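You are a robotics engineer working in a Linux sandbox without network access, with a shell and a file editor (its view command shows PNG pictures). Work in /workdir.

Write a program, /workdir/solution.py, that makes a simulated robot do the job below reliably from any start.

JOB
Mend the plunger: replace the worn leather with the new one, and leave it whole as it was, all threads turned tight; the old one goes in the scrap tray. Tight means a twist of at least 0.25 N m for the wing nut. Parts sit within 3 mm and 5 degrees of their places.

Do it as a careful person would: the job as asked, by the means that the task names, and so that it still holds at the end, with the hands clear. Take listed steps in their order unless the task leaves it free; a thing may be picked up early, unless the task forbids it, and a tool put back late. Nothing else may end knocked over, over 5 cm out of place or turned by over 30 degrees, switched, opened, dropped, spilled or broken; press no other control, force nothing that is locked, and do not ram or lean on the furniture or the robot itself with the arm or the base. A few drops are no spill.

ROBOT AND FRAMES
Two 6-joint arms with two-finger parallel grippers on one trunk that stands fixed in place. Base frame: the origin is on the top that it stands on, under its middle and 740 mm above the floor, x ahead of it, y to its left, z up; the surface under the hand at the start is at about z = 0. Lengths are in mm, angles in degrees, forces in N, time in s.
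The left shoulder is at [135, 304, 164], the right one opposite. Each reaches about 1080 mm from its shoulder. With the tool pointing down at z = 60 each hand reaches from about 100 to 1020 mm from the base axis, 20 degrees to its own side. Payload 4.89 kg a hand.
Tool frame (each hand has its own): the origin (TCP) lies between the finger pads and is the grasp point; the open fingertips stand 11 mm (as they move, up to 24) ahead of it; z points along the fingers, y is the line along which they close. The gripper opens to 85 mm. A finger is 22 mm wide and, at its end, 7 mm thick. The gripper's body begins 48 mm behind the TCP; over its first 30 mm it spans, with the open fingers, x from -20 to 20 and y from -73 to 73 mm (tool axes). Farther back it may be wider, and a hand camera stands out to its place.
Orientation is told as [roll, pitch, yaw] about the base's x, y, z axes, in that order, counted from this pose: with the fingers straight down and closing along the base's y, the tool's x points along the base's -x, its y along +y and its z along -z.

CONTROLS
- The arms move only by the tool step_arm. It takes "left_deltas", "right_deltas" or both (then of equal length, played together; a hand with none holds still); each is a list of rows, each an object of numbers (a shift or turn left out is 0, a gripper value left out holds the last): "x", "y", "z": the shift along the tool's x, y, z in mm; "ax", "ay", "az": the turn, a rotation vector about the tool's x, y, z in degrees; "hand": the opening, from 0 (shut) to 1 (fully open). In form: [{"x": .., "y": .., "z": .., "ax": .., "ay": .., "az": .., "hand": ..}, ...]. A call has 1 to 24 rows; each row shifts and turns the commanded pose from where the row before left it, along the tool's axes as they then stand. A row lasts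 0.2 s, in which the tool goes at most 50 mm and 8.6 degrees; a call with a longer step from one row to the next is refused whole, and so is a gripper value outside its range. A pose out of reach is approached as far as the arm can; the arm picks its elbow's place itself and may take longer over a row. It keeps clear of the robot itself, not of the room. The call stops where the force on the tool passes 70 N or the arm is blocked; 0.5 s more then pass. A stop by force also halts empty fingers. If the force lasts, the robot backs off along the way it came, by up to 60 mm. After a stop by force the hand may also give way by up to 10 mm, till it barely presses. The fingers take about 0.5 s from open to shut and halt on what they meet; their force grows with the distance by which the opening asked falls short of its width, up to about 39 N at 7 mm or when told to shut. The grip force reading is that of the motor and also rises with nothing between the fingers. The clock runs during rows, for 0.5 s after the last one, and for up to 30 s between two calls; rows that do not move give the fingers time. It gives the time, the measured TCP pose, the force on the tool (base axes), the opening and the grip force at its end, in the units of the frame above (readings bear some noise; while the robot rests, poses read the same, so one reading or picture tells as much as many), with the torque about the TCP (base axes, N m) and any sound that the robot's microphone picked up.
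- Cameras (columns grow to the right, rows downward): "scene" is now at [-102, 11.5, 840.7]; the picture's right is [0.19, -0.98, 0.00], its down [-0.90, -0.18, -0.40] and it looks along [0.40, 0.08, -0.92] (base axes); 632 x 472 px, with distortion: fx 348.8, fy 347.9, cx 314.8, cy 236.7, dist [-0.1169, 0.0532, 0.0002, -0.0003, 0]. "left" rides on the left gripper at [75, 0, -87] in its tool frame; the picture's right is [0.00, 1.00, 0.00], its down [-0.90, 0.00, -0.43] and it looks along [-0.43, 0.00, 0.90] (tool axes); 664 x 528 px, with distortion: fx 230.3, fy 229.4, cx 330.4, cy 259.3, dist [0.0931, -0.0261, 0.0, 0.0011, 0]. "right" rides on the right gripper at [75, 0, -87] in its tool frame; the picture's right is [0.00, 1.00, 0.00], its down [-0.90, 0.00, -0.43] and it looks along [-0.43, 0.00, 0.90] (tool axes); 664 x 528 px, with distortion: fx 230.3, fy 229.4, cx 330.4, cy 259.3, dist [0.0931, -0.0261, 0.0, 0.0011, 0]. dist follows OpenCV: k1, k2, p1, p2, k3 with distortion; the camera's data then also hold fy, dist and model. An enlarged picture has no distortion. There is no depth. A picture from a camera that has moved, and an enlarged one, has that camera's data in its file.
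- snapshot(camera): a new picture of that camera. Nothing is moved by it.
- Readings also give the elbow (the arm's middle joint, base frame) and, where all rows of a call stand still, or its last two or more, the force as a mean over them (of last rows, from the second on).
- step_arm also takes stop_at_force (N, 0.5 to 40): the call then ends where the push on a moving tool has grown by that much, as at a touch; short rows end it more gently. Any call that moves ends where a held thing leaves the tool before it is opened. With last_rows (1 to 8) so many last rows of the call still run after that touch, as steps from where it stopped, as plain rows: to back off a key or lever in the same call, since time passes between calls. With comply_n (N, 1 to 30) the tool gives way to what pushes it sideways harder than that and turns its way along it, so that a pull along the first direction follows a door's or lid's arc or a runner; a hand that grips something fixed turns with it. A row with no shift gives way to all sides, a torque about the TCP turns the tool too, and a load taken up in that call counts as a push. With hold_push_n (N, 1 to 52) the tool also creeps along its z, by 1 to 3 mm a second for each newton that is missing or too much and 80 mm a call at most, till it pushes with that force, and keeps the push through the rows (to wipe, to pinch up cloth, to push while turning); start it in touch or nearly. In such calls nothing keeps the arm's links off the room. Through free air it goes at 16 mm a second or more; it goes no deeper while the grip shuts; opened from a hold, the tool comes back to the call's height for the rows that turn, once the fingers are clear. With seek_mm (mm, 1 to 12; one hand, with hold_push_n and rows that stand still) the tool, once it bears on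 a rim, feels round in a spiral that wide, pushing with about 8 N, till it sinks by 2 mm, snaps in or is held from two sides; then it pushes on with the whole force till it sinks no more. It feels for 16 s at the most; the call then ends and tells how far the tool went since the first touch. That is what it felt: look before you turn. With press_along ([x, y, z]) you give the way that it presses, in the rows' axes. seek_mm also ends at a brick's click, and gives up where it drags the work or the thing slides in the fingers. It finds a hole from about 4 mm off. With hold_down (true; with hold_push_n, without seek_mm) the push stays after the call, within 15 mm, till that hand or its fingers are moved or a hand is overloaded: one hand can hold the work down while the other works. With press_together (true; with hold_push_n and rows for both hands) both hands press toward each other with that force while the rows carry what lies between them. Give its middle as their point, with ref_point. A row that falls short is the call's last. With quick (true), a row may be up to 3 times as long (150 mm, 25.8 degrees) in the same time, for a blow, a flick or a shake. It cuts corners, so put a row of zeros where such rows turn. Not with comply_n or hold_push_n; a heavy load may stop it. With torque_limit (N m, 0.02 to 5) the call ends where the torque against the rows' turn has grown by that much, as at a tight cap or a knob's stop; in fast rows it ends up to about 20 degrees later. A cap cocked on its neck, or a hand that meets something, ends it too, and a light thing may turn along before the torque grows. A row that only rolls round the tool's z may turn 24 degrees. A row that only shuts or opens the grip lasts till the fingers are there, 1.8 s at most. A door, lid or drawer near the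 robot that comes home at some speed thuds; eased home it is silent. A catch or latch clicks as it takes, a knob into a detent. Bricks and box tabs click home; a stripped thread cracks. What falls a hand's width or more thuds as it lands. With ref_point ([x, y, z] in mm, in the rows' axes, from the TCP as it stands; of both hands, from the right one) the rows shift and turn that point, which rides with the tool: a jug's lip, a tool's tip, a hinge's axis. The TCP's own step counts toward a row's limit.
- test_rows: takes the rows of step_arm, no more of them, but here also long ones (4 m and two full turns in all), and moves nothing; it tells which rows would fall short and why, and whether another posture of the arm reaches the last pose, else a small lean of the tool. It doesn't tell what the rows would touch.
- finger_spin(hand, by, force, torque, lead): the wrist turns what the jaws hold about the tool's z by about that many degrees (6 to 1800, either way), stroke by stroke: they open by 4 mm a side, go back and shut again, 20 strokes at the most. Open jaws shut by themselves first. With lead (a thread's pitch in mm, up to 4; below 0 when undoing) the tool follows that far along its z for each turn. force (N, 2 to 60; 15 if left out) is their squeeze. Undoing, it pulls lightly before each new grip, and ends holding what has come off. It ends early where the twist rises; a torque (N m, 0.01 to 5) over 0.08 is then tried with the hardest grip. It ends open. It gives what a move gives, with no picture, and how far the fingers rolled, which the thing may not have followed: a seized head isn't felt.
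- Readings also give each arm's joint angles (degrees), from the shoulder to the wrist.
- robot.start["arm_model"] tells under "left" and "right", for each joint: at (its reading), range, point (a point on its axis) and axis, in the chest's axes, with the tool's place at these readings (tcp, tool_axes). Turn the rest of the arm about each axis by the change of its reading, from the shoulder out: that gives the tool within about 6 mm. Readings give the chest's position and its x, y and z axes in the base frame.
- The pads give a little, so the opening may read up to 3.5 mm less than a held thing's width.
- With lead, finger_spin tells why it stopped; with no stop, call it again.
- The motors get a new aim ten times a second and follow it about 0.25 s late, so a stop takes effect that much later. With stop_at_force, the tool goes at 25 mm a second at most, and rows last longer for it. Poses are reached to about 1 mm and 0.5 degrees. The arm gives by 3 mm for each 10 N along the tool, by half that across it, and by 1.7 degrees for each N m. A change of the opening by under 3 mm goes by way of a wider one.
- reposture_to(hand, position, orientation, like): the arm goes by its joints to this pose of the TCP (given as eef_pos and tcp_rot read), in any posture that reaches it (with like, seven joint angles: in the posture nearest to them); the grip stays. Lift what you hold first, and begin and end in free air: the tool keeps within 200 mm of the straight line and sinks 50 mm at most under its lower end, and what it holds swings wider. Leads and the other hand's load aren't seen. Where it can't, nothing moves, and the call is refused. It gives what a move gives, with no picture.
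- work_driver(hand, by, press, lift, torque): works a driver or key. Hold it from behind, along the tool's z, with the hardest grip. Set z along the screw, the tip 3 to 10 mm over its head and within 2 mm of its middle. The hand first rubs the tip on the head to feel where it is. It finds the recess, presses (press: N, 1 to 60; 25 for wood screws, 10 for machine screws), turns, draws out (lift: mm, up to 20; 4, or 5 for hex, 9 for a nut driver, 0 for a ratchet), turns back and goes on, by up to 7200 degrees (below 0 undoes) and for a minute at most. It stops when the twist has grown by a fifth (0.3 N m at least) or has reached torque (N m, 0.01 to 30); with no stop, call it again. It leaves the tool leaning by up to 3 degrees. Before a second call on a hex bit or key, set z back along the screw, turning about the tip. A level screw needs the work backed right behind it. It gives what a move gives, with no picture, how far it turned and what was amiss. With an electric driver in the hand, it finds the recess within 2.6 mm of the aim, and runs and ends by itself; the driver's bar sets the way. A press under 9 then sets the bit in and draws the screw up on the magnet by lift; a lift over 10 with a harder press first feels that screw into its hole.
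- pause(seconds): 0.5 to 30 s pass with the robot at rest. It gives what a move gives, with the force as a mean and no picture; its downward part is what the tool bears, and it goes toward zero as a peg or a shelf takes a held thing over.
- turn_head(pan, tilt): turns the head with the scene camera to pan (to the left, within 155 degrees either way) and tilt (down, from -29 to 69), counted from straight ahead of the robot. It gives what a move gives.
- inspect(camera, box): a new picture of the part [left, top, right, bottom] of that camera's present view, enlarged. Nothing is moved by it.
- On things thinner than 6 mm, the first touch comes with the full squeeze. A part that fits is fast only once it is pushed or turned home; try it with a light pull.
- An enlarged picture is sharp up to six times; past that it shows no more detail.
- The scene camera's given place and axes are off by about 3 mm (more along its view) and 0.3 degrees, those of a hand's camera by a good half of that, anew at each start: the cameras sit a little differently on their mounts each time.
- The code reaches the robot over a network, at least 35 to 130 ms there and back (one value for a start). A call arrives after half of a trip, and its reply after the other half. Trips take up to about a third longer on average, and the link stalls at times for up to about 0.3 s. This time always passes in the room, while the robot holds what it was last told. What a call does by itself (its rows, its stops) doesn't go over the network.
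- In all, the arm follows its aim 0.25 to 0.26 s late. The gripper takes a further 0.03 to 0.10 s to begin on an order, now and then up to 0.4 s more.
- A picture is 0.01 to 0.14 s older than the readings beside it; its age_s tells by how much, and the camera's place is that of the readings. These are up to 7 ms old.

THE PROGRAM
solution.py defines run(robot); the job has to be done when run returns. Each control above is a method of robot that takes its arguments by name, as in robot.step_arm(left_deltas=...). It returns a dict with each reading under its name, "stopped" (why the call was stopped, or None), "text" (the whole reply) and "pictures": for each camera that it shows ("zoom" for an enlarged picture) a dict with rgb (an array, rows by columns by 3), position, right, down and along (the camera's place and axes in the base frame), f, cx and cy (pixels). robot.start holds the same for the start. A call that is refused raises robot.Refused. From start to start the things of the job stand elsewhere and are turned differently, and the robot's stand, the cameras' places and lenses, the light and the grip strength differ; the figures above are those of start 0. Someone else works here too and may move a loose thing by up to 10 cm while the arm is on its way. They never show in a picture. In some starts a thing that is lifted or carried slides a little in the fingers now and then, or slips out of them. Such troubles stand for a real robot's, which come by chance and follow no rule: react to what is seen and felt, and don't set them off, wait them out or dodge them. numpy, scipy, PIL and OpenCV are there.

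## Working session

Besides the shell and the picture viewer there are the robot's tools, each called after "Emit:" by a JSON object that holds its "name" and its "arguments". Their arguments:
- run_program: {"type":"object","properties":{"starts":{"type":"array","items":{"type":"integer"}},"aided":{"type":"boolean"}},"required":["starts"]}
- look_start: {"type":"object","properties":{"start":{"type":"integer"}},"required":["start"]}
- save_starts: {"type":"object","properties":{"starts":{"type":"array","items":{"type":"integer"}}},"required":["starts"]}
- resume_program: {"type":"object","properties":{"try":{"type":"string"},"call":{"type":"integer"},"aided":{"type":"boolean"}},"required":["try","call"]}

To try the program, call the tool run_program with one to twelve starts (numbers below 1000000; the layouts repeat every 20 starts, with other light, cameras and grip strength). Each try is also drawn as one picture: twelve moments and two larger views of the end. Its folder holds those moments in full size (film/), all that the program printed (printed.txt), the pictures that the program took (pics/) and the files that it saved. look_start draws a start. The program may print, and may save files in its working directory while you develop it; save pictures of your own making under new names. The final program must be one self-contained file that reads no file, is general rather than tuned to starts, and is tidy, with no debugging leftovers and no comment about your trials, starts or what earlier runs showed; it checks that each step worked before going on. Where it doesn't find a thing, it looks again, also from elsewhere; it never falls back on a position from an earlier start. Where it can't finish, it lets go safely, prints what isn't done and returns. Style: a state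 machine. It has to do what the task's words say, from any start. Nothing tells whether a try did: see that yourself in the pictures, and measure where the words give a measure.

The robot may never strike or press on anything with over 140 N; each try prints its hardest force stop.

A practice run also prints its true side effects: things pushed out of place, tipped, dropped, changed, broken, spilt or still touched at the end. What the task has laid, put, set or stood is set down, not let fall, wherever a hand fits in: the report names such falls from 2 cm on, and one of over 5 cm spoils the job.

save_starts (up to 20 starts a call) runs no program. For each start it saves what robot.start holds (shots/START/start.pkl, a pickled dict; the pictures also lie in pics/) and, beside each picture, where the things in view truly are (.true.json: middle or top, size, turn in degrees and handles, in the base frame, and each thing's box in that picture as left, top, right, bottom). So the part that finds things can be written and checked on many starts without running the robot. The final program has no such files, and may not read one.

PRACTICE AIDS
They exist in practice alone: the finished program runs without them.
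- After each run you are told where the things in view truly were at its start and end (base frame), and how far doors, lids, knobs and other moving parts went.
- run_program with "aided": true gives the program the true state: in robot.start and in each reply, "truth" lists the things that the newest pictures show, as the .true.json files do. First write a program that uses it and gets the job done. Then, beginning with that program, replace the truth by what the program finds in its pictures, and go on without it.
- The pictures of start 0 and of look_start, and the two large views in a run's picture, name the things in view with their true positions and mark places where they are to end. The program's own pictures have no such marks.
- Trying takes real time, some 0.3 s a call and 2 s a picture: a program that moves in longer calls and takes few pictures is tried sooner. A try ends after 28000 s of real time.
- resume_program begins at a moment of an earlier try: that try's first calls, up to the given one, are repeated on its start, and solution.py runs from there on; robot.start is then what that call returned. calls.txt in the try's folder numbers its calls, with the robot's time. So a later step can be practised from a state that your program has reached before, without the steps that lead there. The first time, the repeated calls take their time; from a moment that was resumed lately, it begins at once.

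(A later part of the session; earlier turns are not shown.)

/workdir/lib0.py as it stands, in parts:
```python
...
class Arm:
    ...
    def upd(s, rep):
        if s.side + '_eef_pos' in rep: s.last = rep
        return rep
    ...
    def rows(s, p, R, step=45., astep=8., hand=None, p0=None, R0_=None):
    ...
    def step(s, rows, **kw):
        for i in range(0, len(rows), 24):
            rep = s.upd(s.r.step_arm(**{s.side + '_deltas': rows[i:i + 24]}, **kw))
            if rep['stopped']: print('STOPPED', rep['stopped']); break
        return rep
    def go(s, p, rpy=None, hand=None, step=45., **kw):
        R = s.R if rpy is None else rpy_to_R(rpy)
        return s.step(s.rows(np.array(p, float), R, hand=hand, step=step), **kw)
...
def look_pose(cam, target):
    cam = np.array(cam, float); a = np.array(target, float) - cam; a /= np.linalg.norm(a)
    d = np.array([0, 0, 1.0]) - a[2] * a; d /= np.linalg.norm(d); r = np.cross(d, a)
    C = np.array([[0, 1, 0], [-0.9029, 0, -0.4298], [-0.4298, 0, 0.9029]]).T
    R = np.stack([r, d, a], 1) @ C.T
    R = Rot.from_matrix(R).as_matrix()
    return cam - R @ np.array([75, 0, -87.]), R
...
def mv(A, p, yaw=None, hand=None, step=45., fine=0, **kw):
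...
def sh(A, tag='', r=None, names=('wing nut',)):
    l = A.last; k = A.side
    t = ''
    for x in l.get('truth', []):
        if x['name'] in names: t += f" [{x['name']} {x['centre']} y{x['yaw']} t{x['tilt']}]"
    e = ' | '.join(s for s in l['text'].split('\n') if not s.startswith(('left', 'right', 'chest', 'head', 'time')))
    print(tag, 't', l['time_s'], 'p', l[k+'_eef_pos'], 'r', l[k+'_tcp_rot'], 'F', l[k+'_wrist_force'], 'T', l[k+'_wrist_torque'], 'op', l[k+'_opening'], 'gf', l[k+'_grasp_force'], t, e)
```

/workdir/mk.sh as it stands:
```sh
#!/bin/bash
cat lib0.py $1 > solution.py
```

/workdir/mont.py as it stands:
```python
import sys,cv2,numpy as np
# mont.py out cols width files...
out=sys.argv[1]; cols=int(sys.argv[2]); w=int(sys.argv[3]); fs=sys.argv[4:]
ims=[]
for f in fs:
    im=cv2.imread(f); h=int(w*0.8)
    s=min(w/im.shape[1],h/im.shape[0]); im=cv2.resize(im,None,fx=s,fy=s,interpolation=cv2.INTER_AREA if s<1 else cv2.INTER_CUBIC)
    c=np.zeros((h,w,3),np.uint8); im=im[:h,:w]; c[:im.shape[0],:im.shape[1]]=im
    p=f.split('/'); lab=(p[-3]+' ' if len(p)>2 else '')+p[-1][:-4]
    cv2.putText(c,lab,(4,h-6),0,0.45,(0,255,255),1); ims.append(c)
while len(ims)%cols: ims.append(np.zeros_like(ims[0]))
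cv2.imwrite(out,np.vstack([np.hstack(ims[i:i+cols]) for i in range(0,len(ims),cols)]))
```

Emit:
{"name": "resume_program", "arguments": {"try": "005_start0", "call": 48, "aided": true}}

```text
start 0: the program ran to its end; ended at 187 s after 122 calls; force stops 0; side effects: plunger nut is still touched; picture: runs/006_start0/film.png
truly, at the start (base frame, mm): new leather middle [317.0, 287.0, 8.0], turned -13.0 degrees; follower middle [300.0, 150.0, 81.0], turned -90.0 degrees; wing nut middle [300.0, 150.0, 105.0], turned -90.0 degrees; worn leather middle [300.0, 150.0, 72.0], turned -90.0 degrees; scrap tray top [265.0, -115.0, 4.0], turned -115.0 degrees; pump barrel middle [662.0, 580.0, 140.0], turned -55.0 degrees; leaflet middle [552.0, 155.0, 133.0], turned -87.0 degrees; scrap tray middle [265.0, -115.0, 11.0], turned -115.0 degrees
truly, at the end (base frame, mm): new leather middle [317.0, 287.0, 8.0], turned -13.0 degrees; follower middle [300.0, 150.0, 81.0], turned -90.0 degrees; wing nut middle [299.0, 150.0, 137.0], turned 86.0 degrees; worn leather middle [300.0, 150.0, 72.0], turned -90.0 degrees; scrap tray top [265.0, -115.0, 4.0], turned -115.0 degrees; leaflet middle [552.0, 155.0, 133.0], turned -87.0 degrees; scrap tray middle [265.0, -115.0, 11.0], turned -115.0 degrees; woven grip middle [110.0, -170.0, 28.0], turned -77.0 degrees
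-90.2] F [-0.7, 0.0, 1.1] T [0.03, 0.01, -0.01] op 52.8 gf 0.1  [wing nut [300.0, 150.0, 112.0] y-93.0 t0] 
shut t 158.1 p [300.1, 150.7, 132.0] r [-0.3, 0.1, -90.2] F [-0.3, 0.3, 0.9] T [0.03, 0.01, -0.01] op 16.8 gf 39.4  [wing nut [300.0, 150.0, 112.0] y-93.0 t0] 
turned 9 t 160.3 p [300.0, 149.5, 132.8] r [0.2, 0.4, 89.7] F [-0.7, -3.0, 0.9] T [-0.03, 0.0, -0.05] op 16.8 gf 38.7  [wing nut [300.0, 150.0, 112.0] y87.0 t0] 
pull t 161.4 p [300.0, 149.5, 132.8] r [0.2, 0.4, 89.7] F [0.8, -2.5, -1.4] T [-0.02, 0.02, -0.01] op 16.8 gf 38.8  [wing nut [300.0, 150.0, 112.0] y87.0 t0] 
pull2 t 162.7 p [300.0, 149.5, 132.8] r [0.2, 0.4, 89.7] F [2.1, -2.2, -6.8] T [-0.02, -0.01, -0.02] op 16.8 gf 39.0  [wing nut [300.0, 150.0, 112.0] y87.0 t0] 
back t 169.3 p [299.9, 150.0, 133.1] r [0.2, 0.1, -89.8] F [-0.3, -0.1, 0.9] T [-0.03, 0.06, 0.0] op 52.9 gf 0.0  [wing nut [300.0, 150.0, 112.0] y86.0 t0] 
shut t 170.4 p [299.8, 150.0, 133.2] r [0.2, 0.1, -89.8] F [-0.5, 0.2, 0.0] T [0.01, 0.0, -0.04] op 17.0 gf 38.7  [wing nut [300.0, 150.0, 112.0] y86.0 t0] 
turned 10 t 172.6 p [300.0, 150.4, 133.8] r [0.1, 0.0, 90.2] F [-0.6, 0.1, 0.9] T [-0.01, 0.0, -0.01] op 17.0 gf 39.1  [wing nut [300.0, 150.0, 113.0] y-94.0 t0] 
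pull t 173.8 p [299.9, 150.4, 133.8] r [0.1, 0.0, 90.2] F [0.4, -0.1, -3.2] T [0.02, 0.02, 0.0] op 17.0 gf 38.7  [wing nut [300.0, 150.0, 113.0] y-94.0 t0] 
back t 178.7 p [299.7, 149.9, 133.7] r [0.0, 0.2, -89.9] F [0.5, 0.0, -0.4] T [-0.02, 0.03, 0.01] op 52.6 gf 0.1  [wing nut [300.0, 150.0, 113.0] y-94.0 t0] 
shut t 179.8 p [299.9, 149.9, 134.0] r [0.0, 0.2, -89.9] F [0.3, -0.5, 0.5] T [-0.02, 0.04, -0.01] op 16.7 gf 38.6  [wing nut [300.0, 150.0, 113.0] y-94.0 t0] 
turned 11 t 182.0 p [299.9, 149.9, 135.4] r [0.2, -0.3, 89.9] F [-0.2, -0.7, 0.6] T [-0.03, -0.01, -0.03] op 16.7 gf 39.1  [wing nut [300.0, 150.0, 114.0] y86.0 t1] 
pull t 183.1 p [299.8, 150.0, 136.2] r [0.2, -0.3, 89.8] F [0.7, 0.5, 0.5] T [0.01, 0.02, 0.05] op 16.7 gf 38.9  [wing nut [300.0, 150.0, 115.0] y86.0 t1] 
pull2 t 184.4 p [299.8, 150.0, 138.5] r [0.2, -0.3, 89.8] F [0.8, 0.2, 0.0] T [0.02, 0.03, -0.01] op 16.7 gf 38.8  [wing nut [300.0, 150.0, 117.0] y86.0 t1] 
lift t 185.5 p [299.7, 149.6, 148.3] r [0.2, -0.3, 89.8] F [-0.3, 0.1, -0.4] T [-0.02, -0.02, 0.02] op 16.7 gf 38.8  [wing nut [300.0, 150.0, 127.0] y86.0 t1] 
lift t 186.8 p [299.5, 149.5, 158.4] r [0.3, -0.3, 89.8] F [0.3, -0.4, -0.2] T [0.0, 0.02, -0.01] op 16.7 gf 38.7  [wing nut [299.0, 150.0, 137.0] y86.0 t1]
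```

```bash
cd /workdir; ls; ls runs; grep -E "^(turned|pull|start)" runs/006_start0/printed.txt | cut -c1-170;  P=runs/006_start0/pics; python3 mont.py tmp/m.jpg 3 560 $(ls $P/*zoom.png | tail -5) $(ls $P/*right.png | tail -1)
```

```text
e1.py
e2.py
e3.py
e4.py
lib0.py
mk.sh
mont.py
pics
runs
shots
solution.py
start0
tmp
002_start1
003_start0
004_start0
005_start0
006_start0
start t 55.4 p [300.3, 150.6, 122.2] r [0.1, -0.2, 90.7] F [-0.5, 3.0, 3.2] T [0.12, 0.05, -0.03] op 16.8 gf 38.1  [wing nut [300.0, 150.0, 106.0] y90.0 t0] 
turned 0 t 64.0 p [300.1, 150.1, 122.9] r [0.2, 0.2, 89.8] F [0.3, 0.1, 0.2] T [0.01, -0.01, -0.04] op 16.6 gf 38.7  [wing nut [300.0, 150.0, 107.0] y-90.0 t0] 
pull t 65.2 p [300.1, 150.1, 122.9] r [0.2, 0.2, 89.8] F [0.4, 0.8, -2.9] T [0.03, -0.02, -0.04] op 16.6 gf 38.6  [wing nut [300.0, 150.0, 107.0] y-90.0 t0] 
turned 1 t 74.0 p [299.9, 150.9, 123.7] r [0.0, -0.3, 90.1] F [1.9, 3.6, -0.3] T [0.03, 0.03, -0.04] op 16.9 gf 38.8  [wing nut [300.0, 150.0, 107.0] y90.0 t0] 
pull t 75.2 p [299.9, 150.9, 123.7] r [0.0, -0.4, 90.1] F [-0.4, 7.5, -4.3] T [0.12, -0.16, -0.03] op 16.9 gf 38.5  [wing nut [300.0, 150.0, 107.0] y90.0 t0] 
turned 2 t 84.2 p [299.9, 150.2, 124.1] r [0.1, -0.5, 90.2] F [-0.2, 4.3, -0.7] T [0.05, 0.04, 0.0] op 17.0 gf 39.1  [wing nut [300.0, 150.0, 108.0] y-91.0 t0] 
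pull t 85.3 p [300.0, 150.2, 124.1] r [0.1, -0.3, 90.3] F [-0.2, 1.0, -3.4] T [0.02, -0.02, -0.01] op 17.0 gf 38.8  [wing nut [300.0, 150.0, 108.0] y-91.0 t0] 
turned 3 t 94.3 p [299.9, 149.7, 125.2] r [0.1, 0.1, 90.2] F [1.0, -0.1, 0.5] T [-0.01, 0.01, 0.0] op 16.8 gf 39.1  [wing nut [300.0, 150.0, 108.0] y89.0 t0] 
pull t 95.5 p [299.9, 149.7, 125.3] r [0.1, 0.1, 90.1] F [0.5, 1.1, -2.9] T [0.02, -0.02, 0.02] op 16.8 gf 38.8  [wing nut [300.0, 150.0, 108.0] y89.0 t0] 
turned 4 t 104.3 p [300.0, 149.2, 126.2] r [0.0, -0.3, 89.4] F [-1.0, -0.2, 0.6] T [0.02, 0.02, -0.03] op 16.6 gf 39.0  [wing nut [300.0, 150.0, 109.0] y-92.0 t0] 
pull t 105.5 p [300.0, 149.2, 126.2] r [0.0, -0.2, 89.4] F [-0.6, -0.3, -3.5] T [0.01, 0.01, 0.03] op 16.6 gf 39.0  [wing nut [300.0, 150.0, 109.0] y-92.0 t0] 
turned 5 t 114.3 p [300.0, 150.1, 128.2] r [0.0, -0.2, 89.8] F [3.2, 0.1, 3.4] T [-0.01, 0.01, -0.06] op 16.9 gf 39.4  [wing nut [300.0, 150.0, 110.0] y88.0 t0] 
pull t 115.4 p [300.0, 150.1, 128.2] r [0.0, -0.2, 89.8] F [3.6, 1.0, 0.1] T [0.05, 0.0, -0.02] op 16.9 gf 39.3  [wing nut [300.0, 150.0, 110.0] y88.0 t0] 
pull2 t 116.7 p [300.0, 150.1, 128.2] r [0.0, -0.2, 89.8] F [4.1, 2.4, -4.3] T [0.06, -0.06, -0.02] op 16.9 gf 38.6  [wing nut [300.0, 150.0, 110.0] y88.0 t0] 
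turned 6 t 126.3 p [300.0, 149.8, 129.2] r [0.1, -0.1, 90.1] F [-0.2, 0.4, -0.2] T [-0.02, 0.02, -0.01] op 16.6 gf 39.1  [wing nut [300.0, 150.0, 110.0] y-92.0 t0] 
pull t 127.5 p [299.9, 149.8, 129.2] r [0.1, -0.1, 90.1] F [0.9, 0.2, -5.5] T [0.04, -0.02, 0.01] op 16.6 gf 38.6  [wing nut [300.0, 150.0, 110.0] y-92.0 t0] 
turned 7 t 136.5 p [299.9, 149.3, 130.8] r [0.1, 0.6, 90.4] F [1.2, -2.2, 1.4] T [-0.08, -0.03, -0.05] op 16.7 gf 39.1  [wing nut [300.0, 150.0, 111.0] y88.0 t0] 
pull t 137.7 p [299.9, 149.4, 130.8] r [0.1, 0.6, 90.4] F [1.7, -2.7, -1.3] T [-0.07, -0.07, -0.02] op 16.7 gf 38.2  [wing nut [300.0, 150.0, 111.0] y88.0 t0] 
pull2 t 138.9 p [299.9, 149.4, 130.8] r [0.1, 0.6, 90.4] F [0.7, -2.2, -6.0] T [-0.02, -0.04, -0.02] op 16.7 gf 38.7  [wing nut [300.0, 150.0, 111.0] y88.0 t0] 
turned 8 t 148.4 p [300.0, 150.0, 131.7] r [-0.2, -0.3, 90.0] F [-0.6, 3.5, -0.1] T [0.13, 0.11, -0.05] op 16.8 gf 38.4  [wing nut [300.0, 150.0, 112.0] y-93.0 t0] 
pull t 149.6 p [300.0, 150.0, 131.7] r [-0.2, -0.3, 90.0] F [0.0, 5.6, -1.0] T [0.11, 0.13, -0.02] op 16.8 gf 38.9  [wing nut [300.0, 150.0, 112.0] y-93.0 t0] 
pull2 t 150.8 p [300.0, 150.0, 131.8] r [-0.2, -0.3, 90.0] F [0.8, 5.6, -6.3] T [0.14, 0.1, -0.02] op 16.8 gf 38.5  [wing nut [300.0, 150.0, 112.0] y-93.0 t0] 
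turned 9 t 160.3 p [300.0, 149.5, 132.8] r [0.2, 0.4, 89.7] F [-0.7, -3.0, 0.9] T [-0.03, 0.0, -0.05] op 16.8 gf 38.7  [wing nut [300.0, 150.0, 112.0] y87.0 t0] 
pull t 161.4 p [300.0, 149.5, 132.8] r [0.2, 0.4, 89.7] F [0.8, -2.5, -1.4] T [-0.02, 0.02, -0.01] op 16.8 gf 38.8  [wing nut [300.0, 150.0, 112.0] y87.0 t0] 
pull2 t 162.7 p [300.0, 149.5, 132.8] r [0.2, 0.4, 89.7] F [2.1, -2.2, -6.8] T [-0.02, -0.01, -0.02] op 16.8 gf 39.0  [wing nut [300.0, 150.0, 112.0] y87.0 t0] 
turned 10 t 172.6 p [300.0, 150.4, 133.8] r [0.1, 0.0, 90.2] F [-0.6, 0.1, 0.9] T [-0.01, 0.0, -0.01] op 17.0 gf 39.1  [wing nut [300.0, 150.0, 113.0] y-94.0 t0] 
pull t 173.8 p [299.9, 150.4, 133.8] r [0.1, 0.0, 90.2] F [0.4, -0.1, -3.2] T [0.02, 0.02, 0.0] op 17.0 gf 38.7  [wing nut [300.0, 150.0, 113.0] y-94.0 t0] 
turned 11 t 182.0 p [299.9, 149.9, 135.4] r [0.2, -0.3, 89.9] F [-0.2, -0.7, 0.6] T [-0.03, -0.01, -0.03] op 16.7 gf 39.1  [wing nut [300.0, 150.0, 114.0] y86.0 t1] 
pull t 183.1 p [299.8, 150.0, 136.2] r [0.2, -0.3, 89.8] F [0.7, 0.5, 0.5] T [0.01, 0.02, 0.05] op 16.7 gf 38.9  [wing nut [300.0, 150.0, 115.0] y86.0 t1] 
pull2 t 184.4 p [299.8, 150.0, 138.5] r [0.2, -0.3, 89.8] F [0.8, 0.2, 0.0] T [0.02, 0.03, -0.01] op 16.7 gf 38.8  [wing nut [300.0, 150.0, 117.0] y86.0 t1] 
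```

View /workdir/tmp/m.jpg

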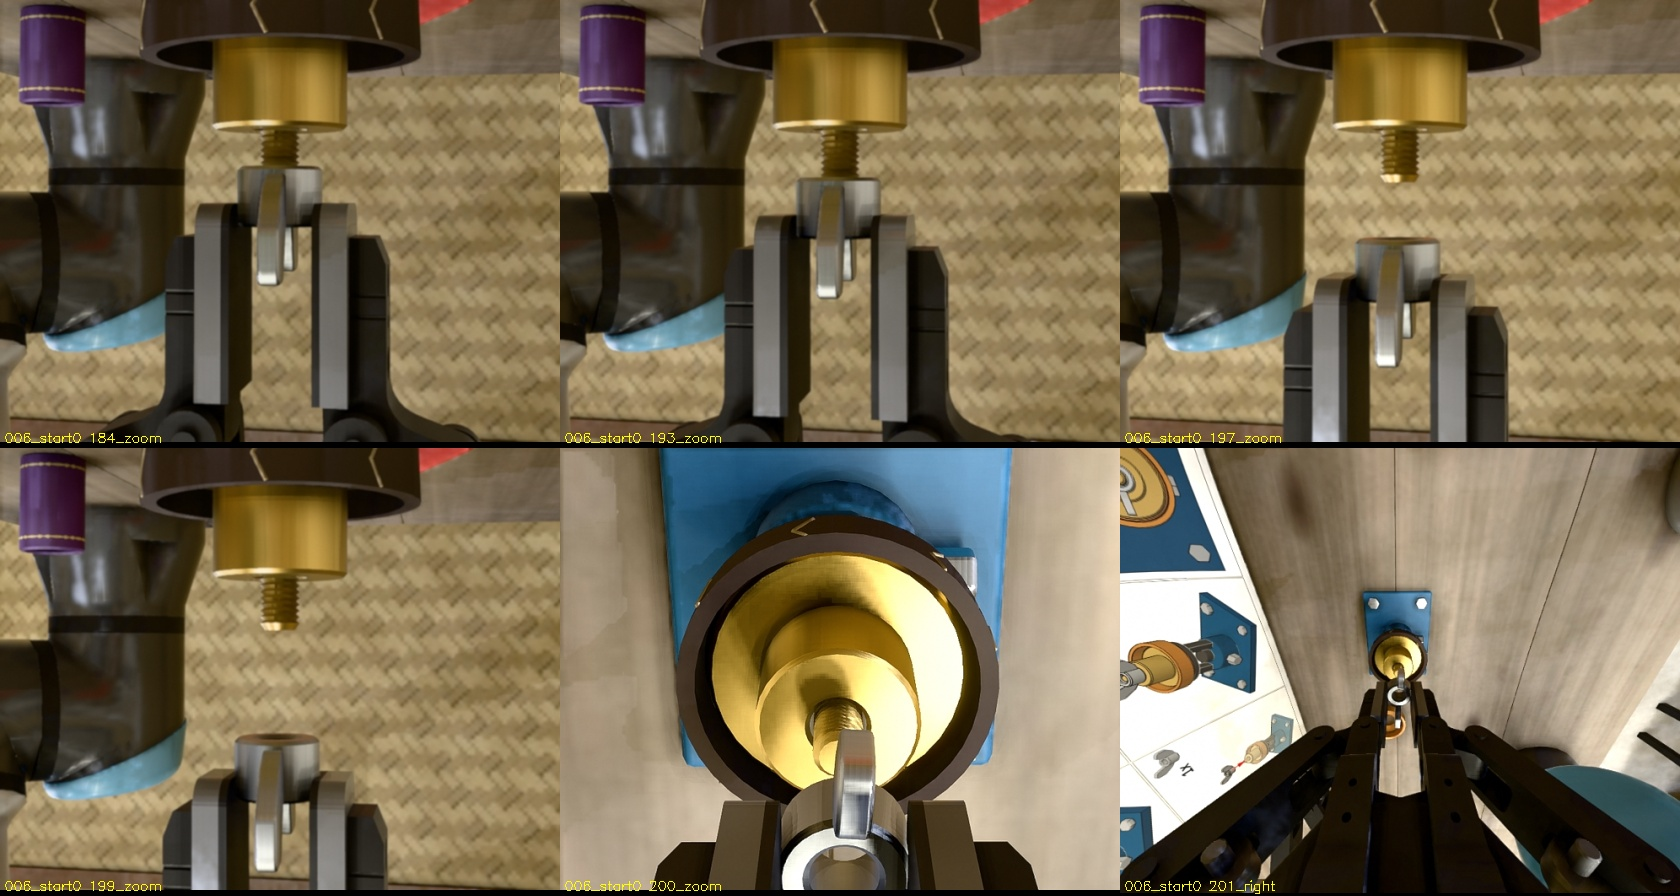

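```bash
cd /workdir
cat > e5.py <<'EOF'
ALL = ('wing nut', 'follower', 'worn leather', 'new leather')
def T(robot, A, name):
    for t in A.last.get('truth', []):
        if t['name'] == name and 'centre' in t: return t
def run(robot):
    A = Arm(robot, 'right'); B = Arm(robot, 'left')
    p, R = look_pose([330, 330, 108], [300, 150, 100])
    B.go([p[0], p[1] + 40, 320], [0, 0, -90])
    B.step(B.rows(p + [0, 0, 100], R)); B.step(B.rows(p, R))
    def obs(): r = robot.inspect(camera='left', box=[260, 200, 400, 312])
    def own(): r = robot.inspect(camera='right', box=[250, 190, 410, 318])
    mv(A, [300, 150, 384], 0); mv(A, [300, 150, 160], -90, hand=0.62); obs()
    for k in range(18):
        z = 120.7 + 0.625 * k
        mv(A, [300, 150, z], -90, fine=1)
        A.step([dict(hand=0.0)]); 
        if k == 0:
            for i in range(5): A.step([dict(az=-1.0), {}, {}]); sh(A, 'break')
            A.step([dict(az=-175/8, z=-0.078)] * 8 + [{}, {}]); sh(A, 'turned %d' % k)
        else: A.step([dict(az=-22.5, z=-0.078)] * 8 + [{}, {}]); sh(A, 'turned %d' % k)
        z0 = A.p[2]
        A.step([dict(z=-3), {}, {}]); sh(A, 'pull')
        if A.p[2] - z0 > 1.5: break
        A.step([dict(z=3), dict(hand=0.62), {}, {}] + [dict(az=22.5)] * 8)
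    mv(A, [300, 150, 150]); obs(); own(); sh(A, 'nut up')
    mv(A, [300, 40, 150], 0); mv(A, [300, 40, 34], 0)
    A.step([dict(z=2)] * 8, stop_at_force=3); sh(A, 'nut down')
    A.step([dict(hand=0.5)]); mv(A, [300, 40, 60]); sh(A, 'rel'); own(); mv(A, [300, 40, 150]); own()
    mv(A, [300, 150, 150], 0, hand=0.6); own(); mv(A, [300, 150, 106.2], 0, fine=1); A.step([dict(hand=0)]); sh(A, 'fol', names=ALL[1:3]); obs(); own()
    for i in range(5): A.step([dict(z=-10), {}, {}]); sh(A, 'lift', names=ALL[1:3])
    obs(); own()
    mv(A, [200, 60, 156], 0); mv(A, [200, 60, 46], 0)
    A.step([dict(z=2)] * 8, stop_at_force=3); sh(A, 'fol down', names=ALL[1:2])
    A.step([dict(hand=0.6)]); mv(A, [200, 60, 70]); sh(A, 'rel', names=ALL[1:2]); own(); mv(A, [200, 60, 150]); own()
    mv(A, [300, 150, 150], 0, hand=0.9); own(); mv(A, [300, 150, 86], 0, fine=1); A.step([dict(hand=0)]); sh(A, 'worn', names=ALL[2:3]); obs(); own()
    for i in range(6): A.step([dict(z=-10), {}, {}]); sh(A, 'lift', names=ALL[2:3])
    obs(); own()
    mv(A, [265, -115, 150], -25); own(); mv(A, [265, -115, 34], -25)
    A.step([dict(z=2)] * 8, stop_at_force=3); sh(A, 'worn down', names=ALL[2:3])
    A.step([dict(hand=0.85)]); mv(A, [265, -115, 150]); sh(A, 'rel', names=ALL[2:3]); own()
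    mv(A, [300, 150, 150], 0); own(); obs()
EOF
./mk.sh e5.py
```

```text
(no output)
```

Emit:
{"name": "run_program", "arguments": {"starts": [0], "aided": true}}

```text
start 0: the program ran to its end; ended at 189 s after 145 calls; force stops 0; side effects: none; picture: runs/007_start0/film.png
truly, at the start (base frame, mm): new leather middle [317.0, 287.0, 8.0], turned -13.0 degrees; follower middle [300.0, 150.0, 81.0], turned -90.0 degrees; wing nut middle [300.0, 150.0, 105.0], turned -90.0 degrees; worn leather middle [300.0, 150.0, 72.0], turned -90.0 degrees; scrap tray top [265.0, -115.0, 4.0], turned -115.0 degrees; pump barrel middle [662.0, 580.0, 140.0], turned -55.0 degrees; leaflet middle [552.0, 155.0, 133.0], turned -87.0 degrees; scrap tray middle [265.0, -115.0, 11.0], turned -115.0 degrees
truly, at the end (base frame, mm): new leather middle [317.0, 287.0, 8.0], turned -13.0 degrees; follower middle [200.0, 60.0, 13.0], turned -89.0 degrees; wing nut middle [299.0, 41.0, 11.0], turned -2.0 degrees; worn leather middle [266.0, -112.0, 12.0], turned -105.0 degrees; scrap tray top [265.0, -115.0, 4.0], turned -115.0 degrees; leaflet middle [552.0, 155.0, 133.0], turned -87.0 degrees; scrap tray middle [265.0, -115.0, 11.0], turned -115.0 degrees; woven grip middle [110.0, -170.0, 28.0], turned -77.0 degrees
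150.0, 131.0] y-89.0 t0] [worn leather [300.0, 150.0, 72.0] y-90.0 t0] 
STOPPED stopped in row 6 (right hand): the force on the tool changed by as much as was asked; the commanded pose now lies on the row's line, as far along as the tool got
fol down t 164.8 p [199.2, 60.5, 38.3] r [0.3, -0.1, 0.1] F [-0.1, 0.0, 0.5] T [0.04, -0.02, 0.02] op 26.6 gf 38.1  [follower [200.0, 60.0, 13.0] y-89.0 t0] stopped in row 6 (right hand): the force on the tool changed by as much as was asked; the commanded pose now lies on the row's line, as far along as the tool got
rel t 166.5 p [200.5, 60.6, 69.4] r [-0.2, 0.2, 0.2] F [0.7, 0.2, -0.4] T [0.02, 0.0, 0.0] op 51.3 gf 0.1  [follower [200.0, 60.0, 13.0] y-89.0 t0] 
worn t 172.2 p [300.2, 149.8, 85.9] r [0.2, 0.1, -0.2] F [0.1, -0.4, 0.0] T [0.04, 0.0, 0.03] op 55.8 gf 38.6  [worn leather [299.0, 150.0, 72.0] y-90.0 t0] 
lift t 173.5 p [300.3, 149.5, 96.1] r [0.2, 0.1, -0.2] F [-0.1, 0.0, 0.2] T [0.02, 0.0, 0.01] op 55.8 gf 39.1  [worn leather [300.0, 150.0, 83.0] y-90.0 t0] 
lift t 174.6 p [300.1, 149.5, 105.7] r [0.2, 0.1, -0.2] F [0.2, 0.0, 0.1] T [-0.02, 0.0, 0.0] op 55.8 gf 39.1  [worn leather [299.0, 150.0, 92.0] y-90.0 t0] 
lift t 175.8 p [300.0, 149.3, 116.3] r [0.2, 0.1, -0.2] F [-0.2, 0.3, -0.8] T [0.01, 0.03, -0.02] op 55.8 gf 38.7  [worn leather [299.0, 150.0, 102.0] y-90.0 t0] 
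lift t 177.0 p [300.2, 149.5, 125.6] r [0.2, 0.1, -0.2] F [0.2, 0.5, 0.6] T [0.01, 0.03, 0.02] op 55.8 gf 38.4  [worn leather [299.0, 150.0, 112.0] y-90.0 t0] 
lift t 178.1 p [300.7, 149.8, 136.5] r [0.2, 0.1, -0.2] F [0.4, -0.4, 0.5] T [-0.01, -0.01, -0.04] op 55.8 gf 38.7  [worn leather [300.0, 150.0, 123.0] y-90.0 t0] 
lift t 179.3 p [300.5, 149.8, 146.3] r [0.2, 0.1, -0.2] F [0.1, -0.4, -0.8] T [-0.03, 0.0, -0.01] op 55.8 gf 39.1  [worn leather [300.0, 150.0, 133.0] y-90.0 t0] 
STOPPED stopped in row 7 (right hand): the force on the tool changed by as much as was asked; the commanded pose now lies on the row's line, as far along as the tool got
worn down t 184.5 p [266.2, -112.5, 25.2] r [0.2, 0.2, -25.1] F [-0.2, 0.0, 0.0] T [0.01, 0.02, -0.02] op 55.3 gf 36.0  [worn leather [266.0, -112.0, 12.0] y-105.0 t0] stopped in row 7 (right hand): the force on the tool changed by as much as was asked; the commanded pose now lies on the row's line, as far along as the tool got
rel t 186.7 p [264.0, -114.4, 149.3] r [-0.1, -0.2, -25.1] F [0.5, -0.5, 0.8] T [-0.02, 0.02, -0.05] op 72.0 gf 0.0  [worn leather [266.0, -112.0, 12.0] y-105.0 t0]
```

```bash
cd /workdir; R=$(ls -d runs/* | tail -1); head -36 $R/printed.txt | cut -c1-175; tail -3 $R/calls.txt; ls $R/pics/*zoom.png | wc -l
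```

```text
break t 15.2 p [300.1, 150.2, 121.3] r [0.0, 0.1, -89.1] F [2.8, -3.7, 2.8] T [0.01, 0.09, -0.05] op 16.8 gf 38.9  [wing nut [300.0, 150.0, 105.0] y-89.0 t0] 
break t 16.3 p [300.1, 150.3, 121.3] r [-0.1, 0.1, -88.2] F [2.9, -1.9, 2.5] T [-0.05, 0.08, -0.04] op 16.8 gf 38.7  [wing nut [300.0, 150.0, 105.0] y-88.0 t0] 
break t 17.5 p [300.1, 150.3, 121.3] r [-0.1, 0.0, -87.3] F [4.4, -3.1, 2.5] T [0.01, 0.04, -0.06] op 16.8 gf 38.4  [wing nut [300.0, 150.0, 105.0] y-87.0 t0] 
break t 18.6 p [300.1, 150.3, 121.3] r [0.0, -0.1, -86.2] F [3.1, -2.4, 3.2] T [-0.03, 0.08, -0.05] op 16.8 gf 39.0  [wing nut [300.0, 150.0, 105.0] y-86.0 t0] 
break t 19.8 p [300.1, 150.4, 121.2] r [-0.1, -0.2, -85.3] F [3.3, -2.2, 3.3] T [-0.01, 0.06, -0.09] op 16.8 gf 39.1  [wing nut [300.0, 150.0, 105.0] y-85.0 t0] 
turned 0 t 22.4 p [300.1, 149.9, 121.8] r [0.0, 0.0, 89.9] F [3.8, -1.9, 1.6] T [0.0, 0.0, -0.03] op 16.8 gf 38.5  [wing nut [300.0, 150.0, 106.0] y89.0 t0] 
pull t 23.5 p [300.1, 150.0, 121.8] r [0.0, 0.2, 89.9] F [5.6, -2.9, -5.9] T [0.02, 0.01, -0.04] op 16.8 gf 38.6  [wing nut [300.0, 150.0, 106.0] y89.0 t0] 
turned 1 t 32.0 p [299.9, 150.1, 122.0] r [-0.3, -0.2, 90.4] F [-0.8, -1.1, 3.2] T [0.0, -0.02, -0.03] op 16.9 gf 38.4  [wing nut [300.0, 150.0, 107.0] y-91.0 t0] 
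pull t 33.2 p [299.9, 150.1, 122.0] r [-0.3, -0.2, 90.2] F [0.5, 0.5, -6.1] T [-0.01, 0.03, 0.0] op 16.9 gf 39.0  [wing nut [300.0, 150.0, 107.0] y-91.0 t0] 
turned 2 t 41.8 p [300.2, 150.6, 122.7] r [0.0, -0.2, 90.3] F [0.7, 3.4, -0.5] T [0.14, 0.09, -0.04] op 16.5 gf 38.5  [wing nut [300.0, 150.0, 107.0] y89.0 t0] 
pull t 42.9 p [300.2, 150.6, 122.7] r [0.0, -0.2, 90.3] F [1.7, 4.8, -7.7] T [0.16, 0.03, -0.02] op 16.5 gf 39.0  [wing nut [300.0, 150.0, 107.0] y89.0 t0] 
turned 3 t 51.5 p [300.0, 149.9, 122.9] r [0.0, 0.0, 90.3] F [0.9, 0.4, -0.2] T [0.0, -0.04, -0.02] op 16.6 gf 38.7  [wing nut [300.0, 150.0, 108.0] y-90.0 t0] 
pull t 52.7 p [300.0, 149.9, 123.0] r [0.0, 0.0, 90.3] F [0.6, 0.8, -9.5] T [-0.01, -0.01, 0.05] op 16.6 gf 38.4  [wing nut [300.0, 150.0, 108.0] y-90.0 t0] 
turned 4 t 61.3 p [299.9, 150.1, 123.7] r [0.1, 0.1, 90.1] F [0.2, -0.8, -0.3] T [0.0, -0.01, 0.01] op 16.7 gf 39.0  [wing nut [300.0, 150.0, 108.0] y90.0 t0] 
pull t 62.5 p [299.9, 150.1, 123.7] r [0.1, 0.1, 90.1] F [1.5, 1.3, -9.4] T [0.02, -0.03, 0.06] op 16.7 gf 38.7  [wing nut [300.0, 150.0, 109.0] y90.0 t0] 
turned 5 t 70.1 p [299.9, 149.6, 124.8] r [0.1, -0.1, 90.0] F [-0.4, 0.1, -0.2] T [-0.04, 0.0, 0.02] op 17.0 gf 39.0  [wing nut [300.0, 150.0, 109.0] y-91.0 t0] 
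pull t 71.2 p [299.9, 149.6, 124.8] r [0.1, -0.1, 90.0] F [0.2, 2.0, -8.0] T [0.04, -0.05, 0.03] op 17.0 gf 38.6  [wing nut [300.0, 150.0, 109.0] y-91.0 t0] 
turned 6 t 80.5 p [299.8, 150.4, 125.5] r [0.1, 0.5, 90.1] F [-0.6, -0.2, -0.6] T [-0.01, -0.04, 0.01] op 16.8 gf 39.1  [wing nut [300.0, 150.0, 110.0] y89.0 t0] 
pull t 81.7 p [299.8, 150.4, 125.5] r [0.1, 0.5, 90.1] F [0.1, 0.5, -9.7] T [0.03, -0.07, 0.04] op 16.8 gf 38.8  [wing nut [300.0, 150.0, 110.0] y89.0 t0] 
turned 7 t 90.8 p [300.0, 149.5, 125.9] r [0.0, 0.0, 90.0] F [1.0, -3.2, -0.7] T [-0.02, 0.17, -0.04] op 16.8 gf 38.6  [wing nut [300.0, 150.0, 110.0] y-91.0 t0] 
pull t 92.0 p [300.0, 149.6, 125.9] r [0.0, 0.0, 90.0] F [1.0, -2.0, -5.5] T [-0.01, 0.14, 0.05] op 16.8 gf 38.7  [wing nut [300.0, 150.0, 110.0] y-91.0 t0] 
turned 8 t 100.6 p [300.1, 150.9, 126.6] r [0.2, -0.3, 90.2] F [0.5, 4.0, -0.1] T [0.14, 0.09, 0.0] op 16.6 gf 38.6  [wing nut [300.0, 150.0, 111.0] y89.0 t0] 
pull t 101.8 p [300.1, 150.9, 126.6] r [0.2, -0.3, 90.3] F [1.3, 6.1, -6.9] T [0.21, 0.1, 0.0] op 16.6 gf 38.6  [wing nut [300.0, 150.0, 111.0] y89.0 t0] 
turned 9 t 110.2 p [299.9, 149.8, 127.1] r [-0.1, 0.0, 90.0] F [0.0, 0.5, -0.1] T [0.0, 0.01, -0.03] op 16.8 gf 39.0  [wing nut [300.0, 150.0, 112.0] y-91.0 t0] 
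pull t 111.3 p [299.9, 149.8, 127.1] r [-0.1, 0.0, 90.0] F [1.1, 0.3, -6.3] T [0.02, -0.04, 0.03] op 16.8 gf 38.8  [wing nut [300.0, 150.0, 112.0] y-91.0 t0] 
turned 10 t 119.7 p [299.9, 149.9, 128.1] r [-0.1, 0.4, 90.3] F [0.4, 0.5, 0.9] T [0.0, -0.03, 0.03] op 17.1 gf 39.0  [wing nut [300.0, 150.0, 112.0] y89.0 t0] 
pull t 120.9 p [299.9, 149.9, 128.2] r [-0.1, 0.4, 90.2] F [-0.4, 0.3, -7.8] T [0.04, -0.02, 0.05] op 17.1 gf 38.8  [wing nut [300.0, 150.0, 112.0] y89.0 t0] 
turned 11 t 129.3 p [300.0, 149.9, 127.5] r [0.2, 0.0, 89.8] F [1.2, -0.3, 0.3] T [0.02, 0.02, -0.01] op 16.6 gf 38.9  [wing nut [300.0, 150.0, 113.0] y-92.0 t0] 
pull t 130.4 p [300.0, 149.9, 127.5] r [0.2, 0.0, 89.7] F [-0.2, 0.7, -9.1] T [0.0, -0.03, 0.04] op 16.6 gf 39.1  [wing nut [300.0, 150.0, 113.0] y-92.0 t0] 
turned 12 t 138.8 p [300.1, 150.1, 128.8] r [-0.1, 0.2, 90.1] F [-0.1, 0.4, -0.1] T [0.03, -0.03, 0.02] op 16.7 gf 38.9  [wing nut [300.0, 150.0, 113.0] y88.0 t0] 
pull t 140.0 p [300.0, 150.0, 132.3] r [-0.1, 0.2, 90.1] F [0.7, -0.3, -0.4] T [0.02, 0.01, -0.04] op 16.7 gf 38.9  [wing nut [300.0, 150.0, 116.0] y88.0 t0] 
nut up t 140.8 p [299.8, 149.8, 150.4] r [0.0, -0.3, 90.1] F [0.0, -0.2, -1.1] T [-0.01, 0.02, 0.01] op 16.7 gf 38.7  [wing nut [300.0, 150.0, 135.0] y88.0 t0] 
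STOPPED stopped in row 6 (right hand): the force on the tool changed by as much as was asked; the commanded pose now lies on the row's line, as far along as the tool got
nut down t 146.7 p [299.7, 40.8, 26.9] r [0.2, 0.1, -0.2] F [-0.4, -0.1, 0.2] T [0.0, 0.02, -0.01] op 16.7 gf 38.5  [wing nut [299.0, 41.0, 11.0] y-2.0 t0] stopped in row 6 (r
rel t 148.8 p [299.6, 39.0, 60.9] r [0.3, 0.0, -0.2] F [-0.3, 0.1, -0.9] T [-0.01, 0.01, 0.02] op 42.6 gf 0.0  [wing nut [299.0, 41.0, 11.0] y-2.0 t0] 
fol t 154.4 p [299.5, 150.7, 106.5] r [0.2, 0.1, -0.3] F [0.1, -1.0, 0.1] T [0.01, -0.05, -0.01] op 26.6 gf 38.3  [follower [300.0, 151.0, 81.0] y-89.0 t0] [worn leather [300.
143 188.5 s step_arm
144 188.5 s inspect
145 188.6 s inspect
21
```

```bash
cd /workdir; P=runs/007_start0/pics; python3 mont.py tmp/m.jpg 5 400 $(ls $P/*zoom.png | tail -20)
```

```text
(no output)
```

View /workdir/tmp/m.jpg

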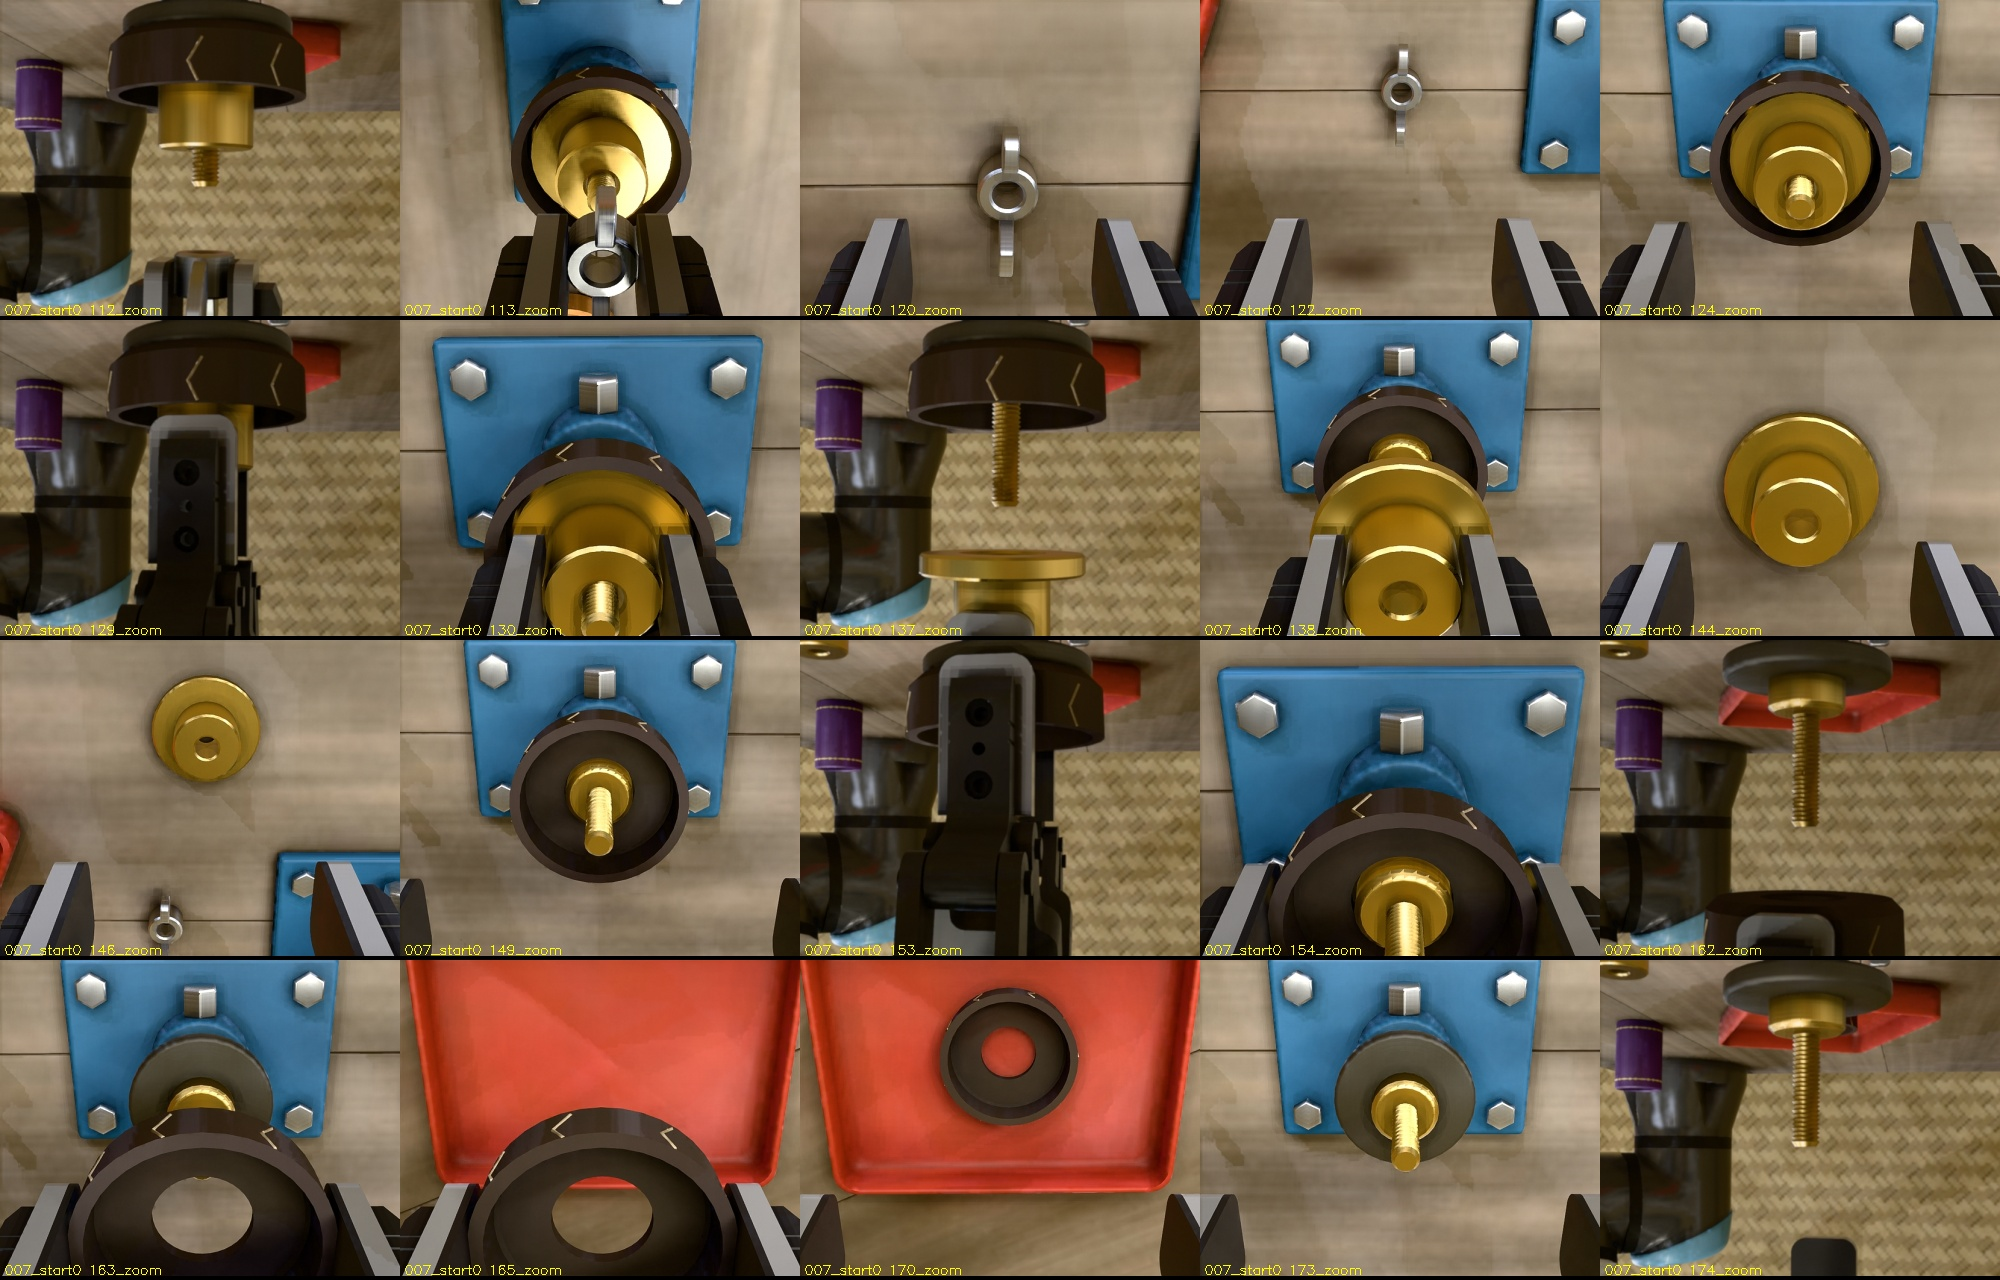

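```bash
cd /workdir
cat > e6.py <<'EOF'
ALL = ('wing nut', 'follower', 'worn leather', 'new leather')
def run(robot):
    A = Arm(robot, 'right')
    A.upd(robot.pause(seconds=0.5))
    def obs(): r = robot.inspect(camera='left', box=[260, 200, 400, 312])
    def own(): r = robot.inspect(camera='right', box=[250, 210, 410, 338])
    mv(A, [317, 287, 150], 0, hand=0.9); mv(A, [317, 287, 22.5], 0, fine=1); A.step([dict(hand=0)]); sh(A, 'new', names=ALL[3:])
    mv(A, [317, 287, 150]); mv(A, [300, 150, 150]); own()
    for off in (4, 3, 2, 0):
        mv(A, [300 + off, 150, 100], 0, fine=1); sh(A, 'pre%d' % off, names=ALL[3:])
        A.step([dict(z=2)] * 10, stop_at_force=6); sh(A, ' down', names=ALL[3:])
    obs()
    A.step([dict(hand=0.85)]); mv(A, [300, 150, 150]); sh(A, 'rel', names=ALL[3:]); own()
    mv(A, [200, 60, 150], 0, hand=0.6); mv(A, [200, 60, 36], 0, fine=1); A.step([dict(hand=0)]); sh(A, 'fol', names=ALL[1:2])
    mv(A, [200, 60, 160]); mv(A, [300, 150, 160]); own()
    for off in (4, 3, 2, 1, 0):
        mv(A, [300 + off, 150, 146], 0, fine=1); sh(A, 'pre%d' % off, names=ALL[1:2])
        A.step([dict(z=3)] * 16, stop_at_force=6); sh(A, ' down', names=ALL[1:2])
        if off: A.step([dict(z=-(146 - A.p[2]))])
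    obs()
    A.step([dict(hand=0.6)]); mv(A, [300, 150, 150]); sh(A, 'rel', names=ALL[1:2]); own()
    mv(A, [299, 41, 150], 0, hand=0.6); mv(A, [299, 41, 26.5], -2, fine=1); A.step([dict(hand=0)]); sh(A, 'nut')
    mv(A, [299, 41, 150]); mv(A, [300, 150, 150], 90); own(); sh(A, 'nut above')
EOF
./mk.sh e6.py
```

```text
(no output)
```

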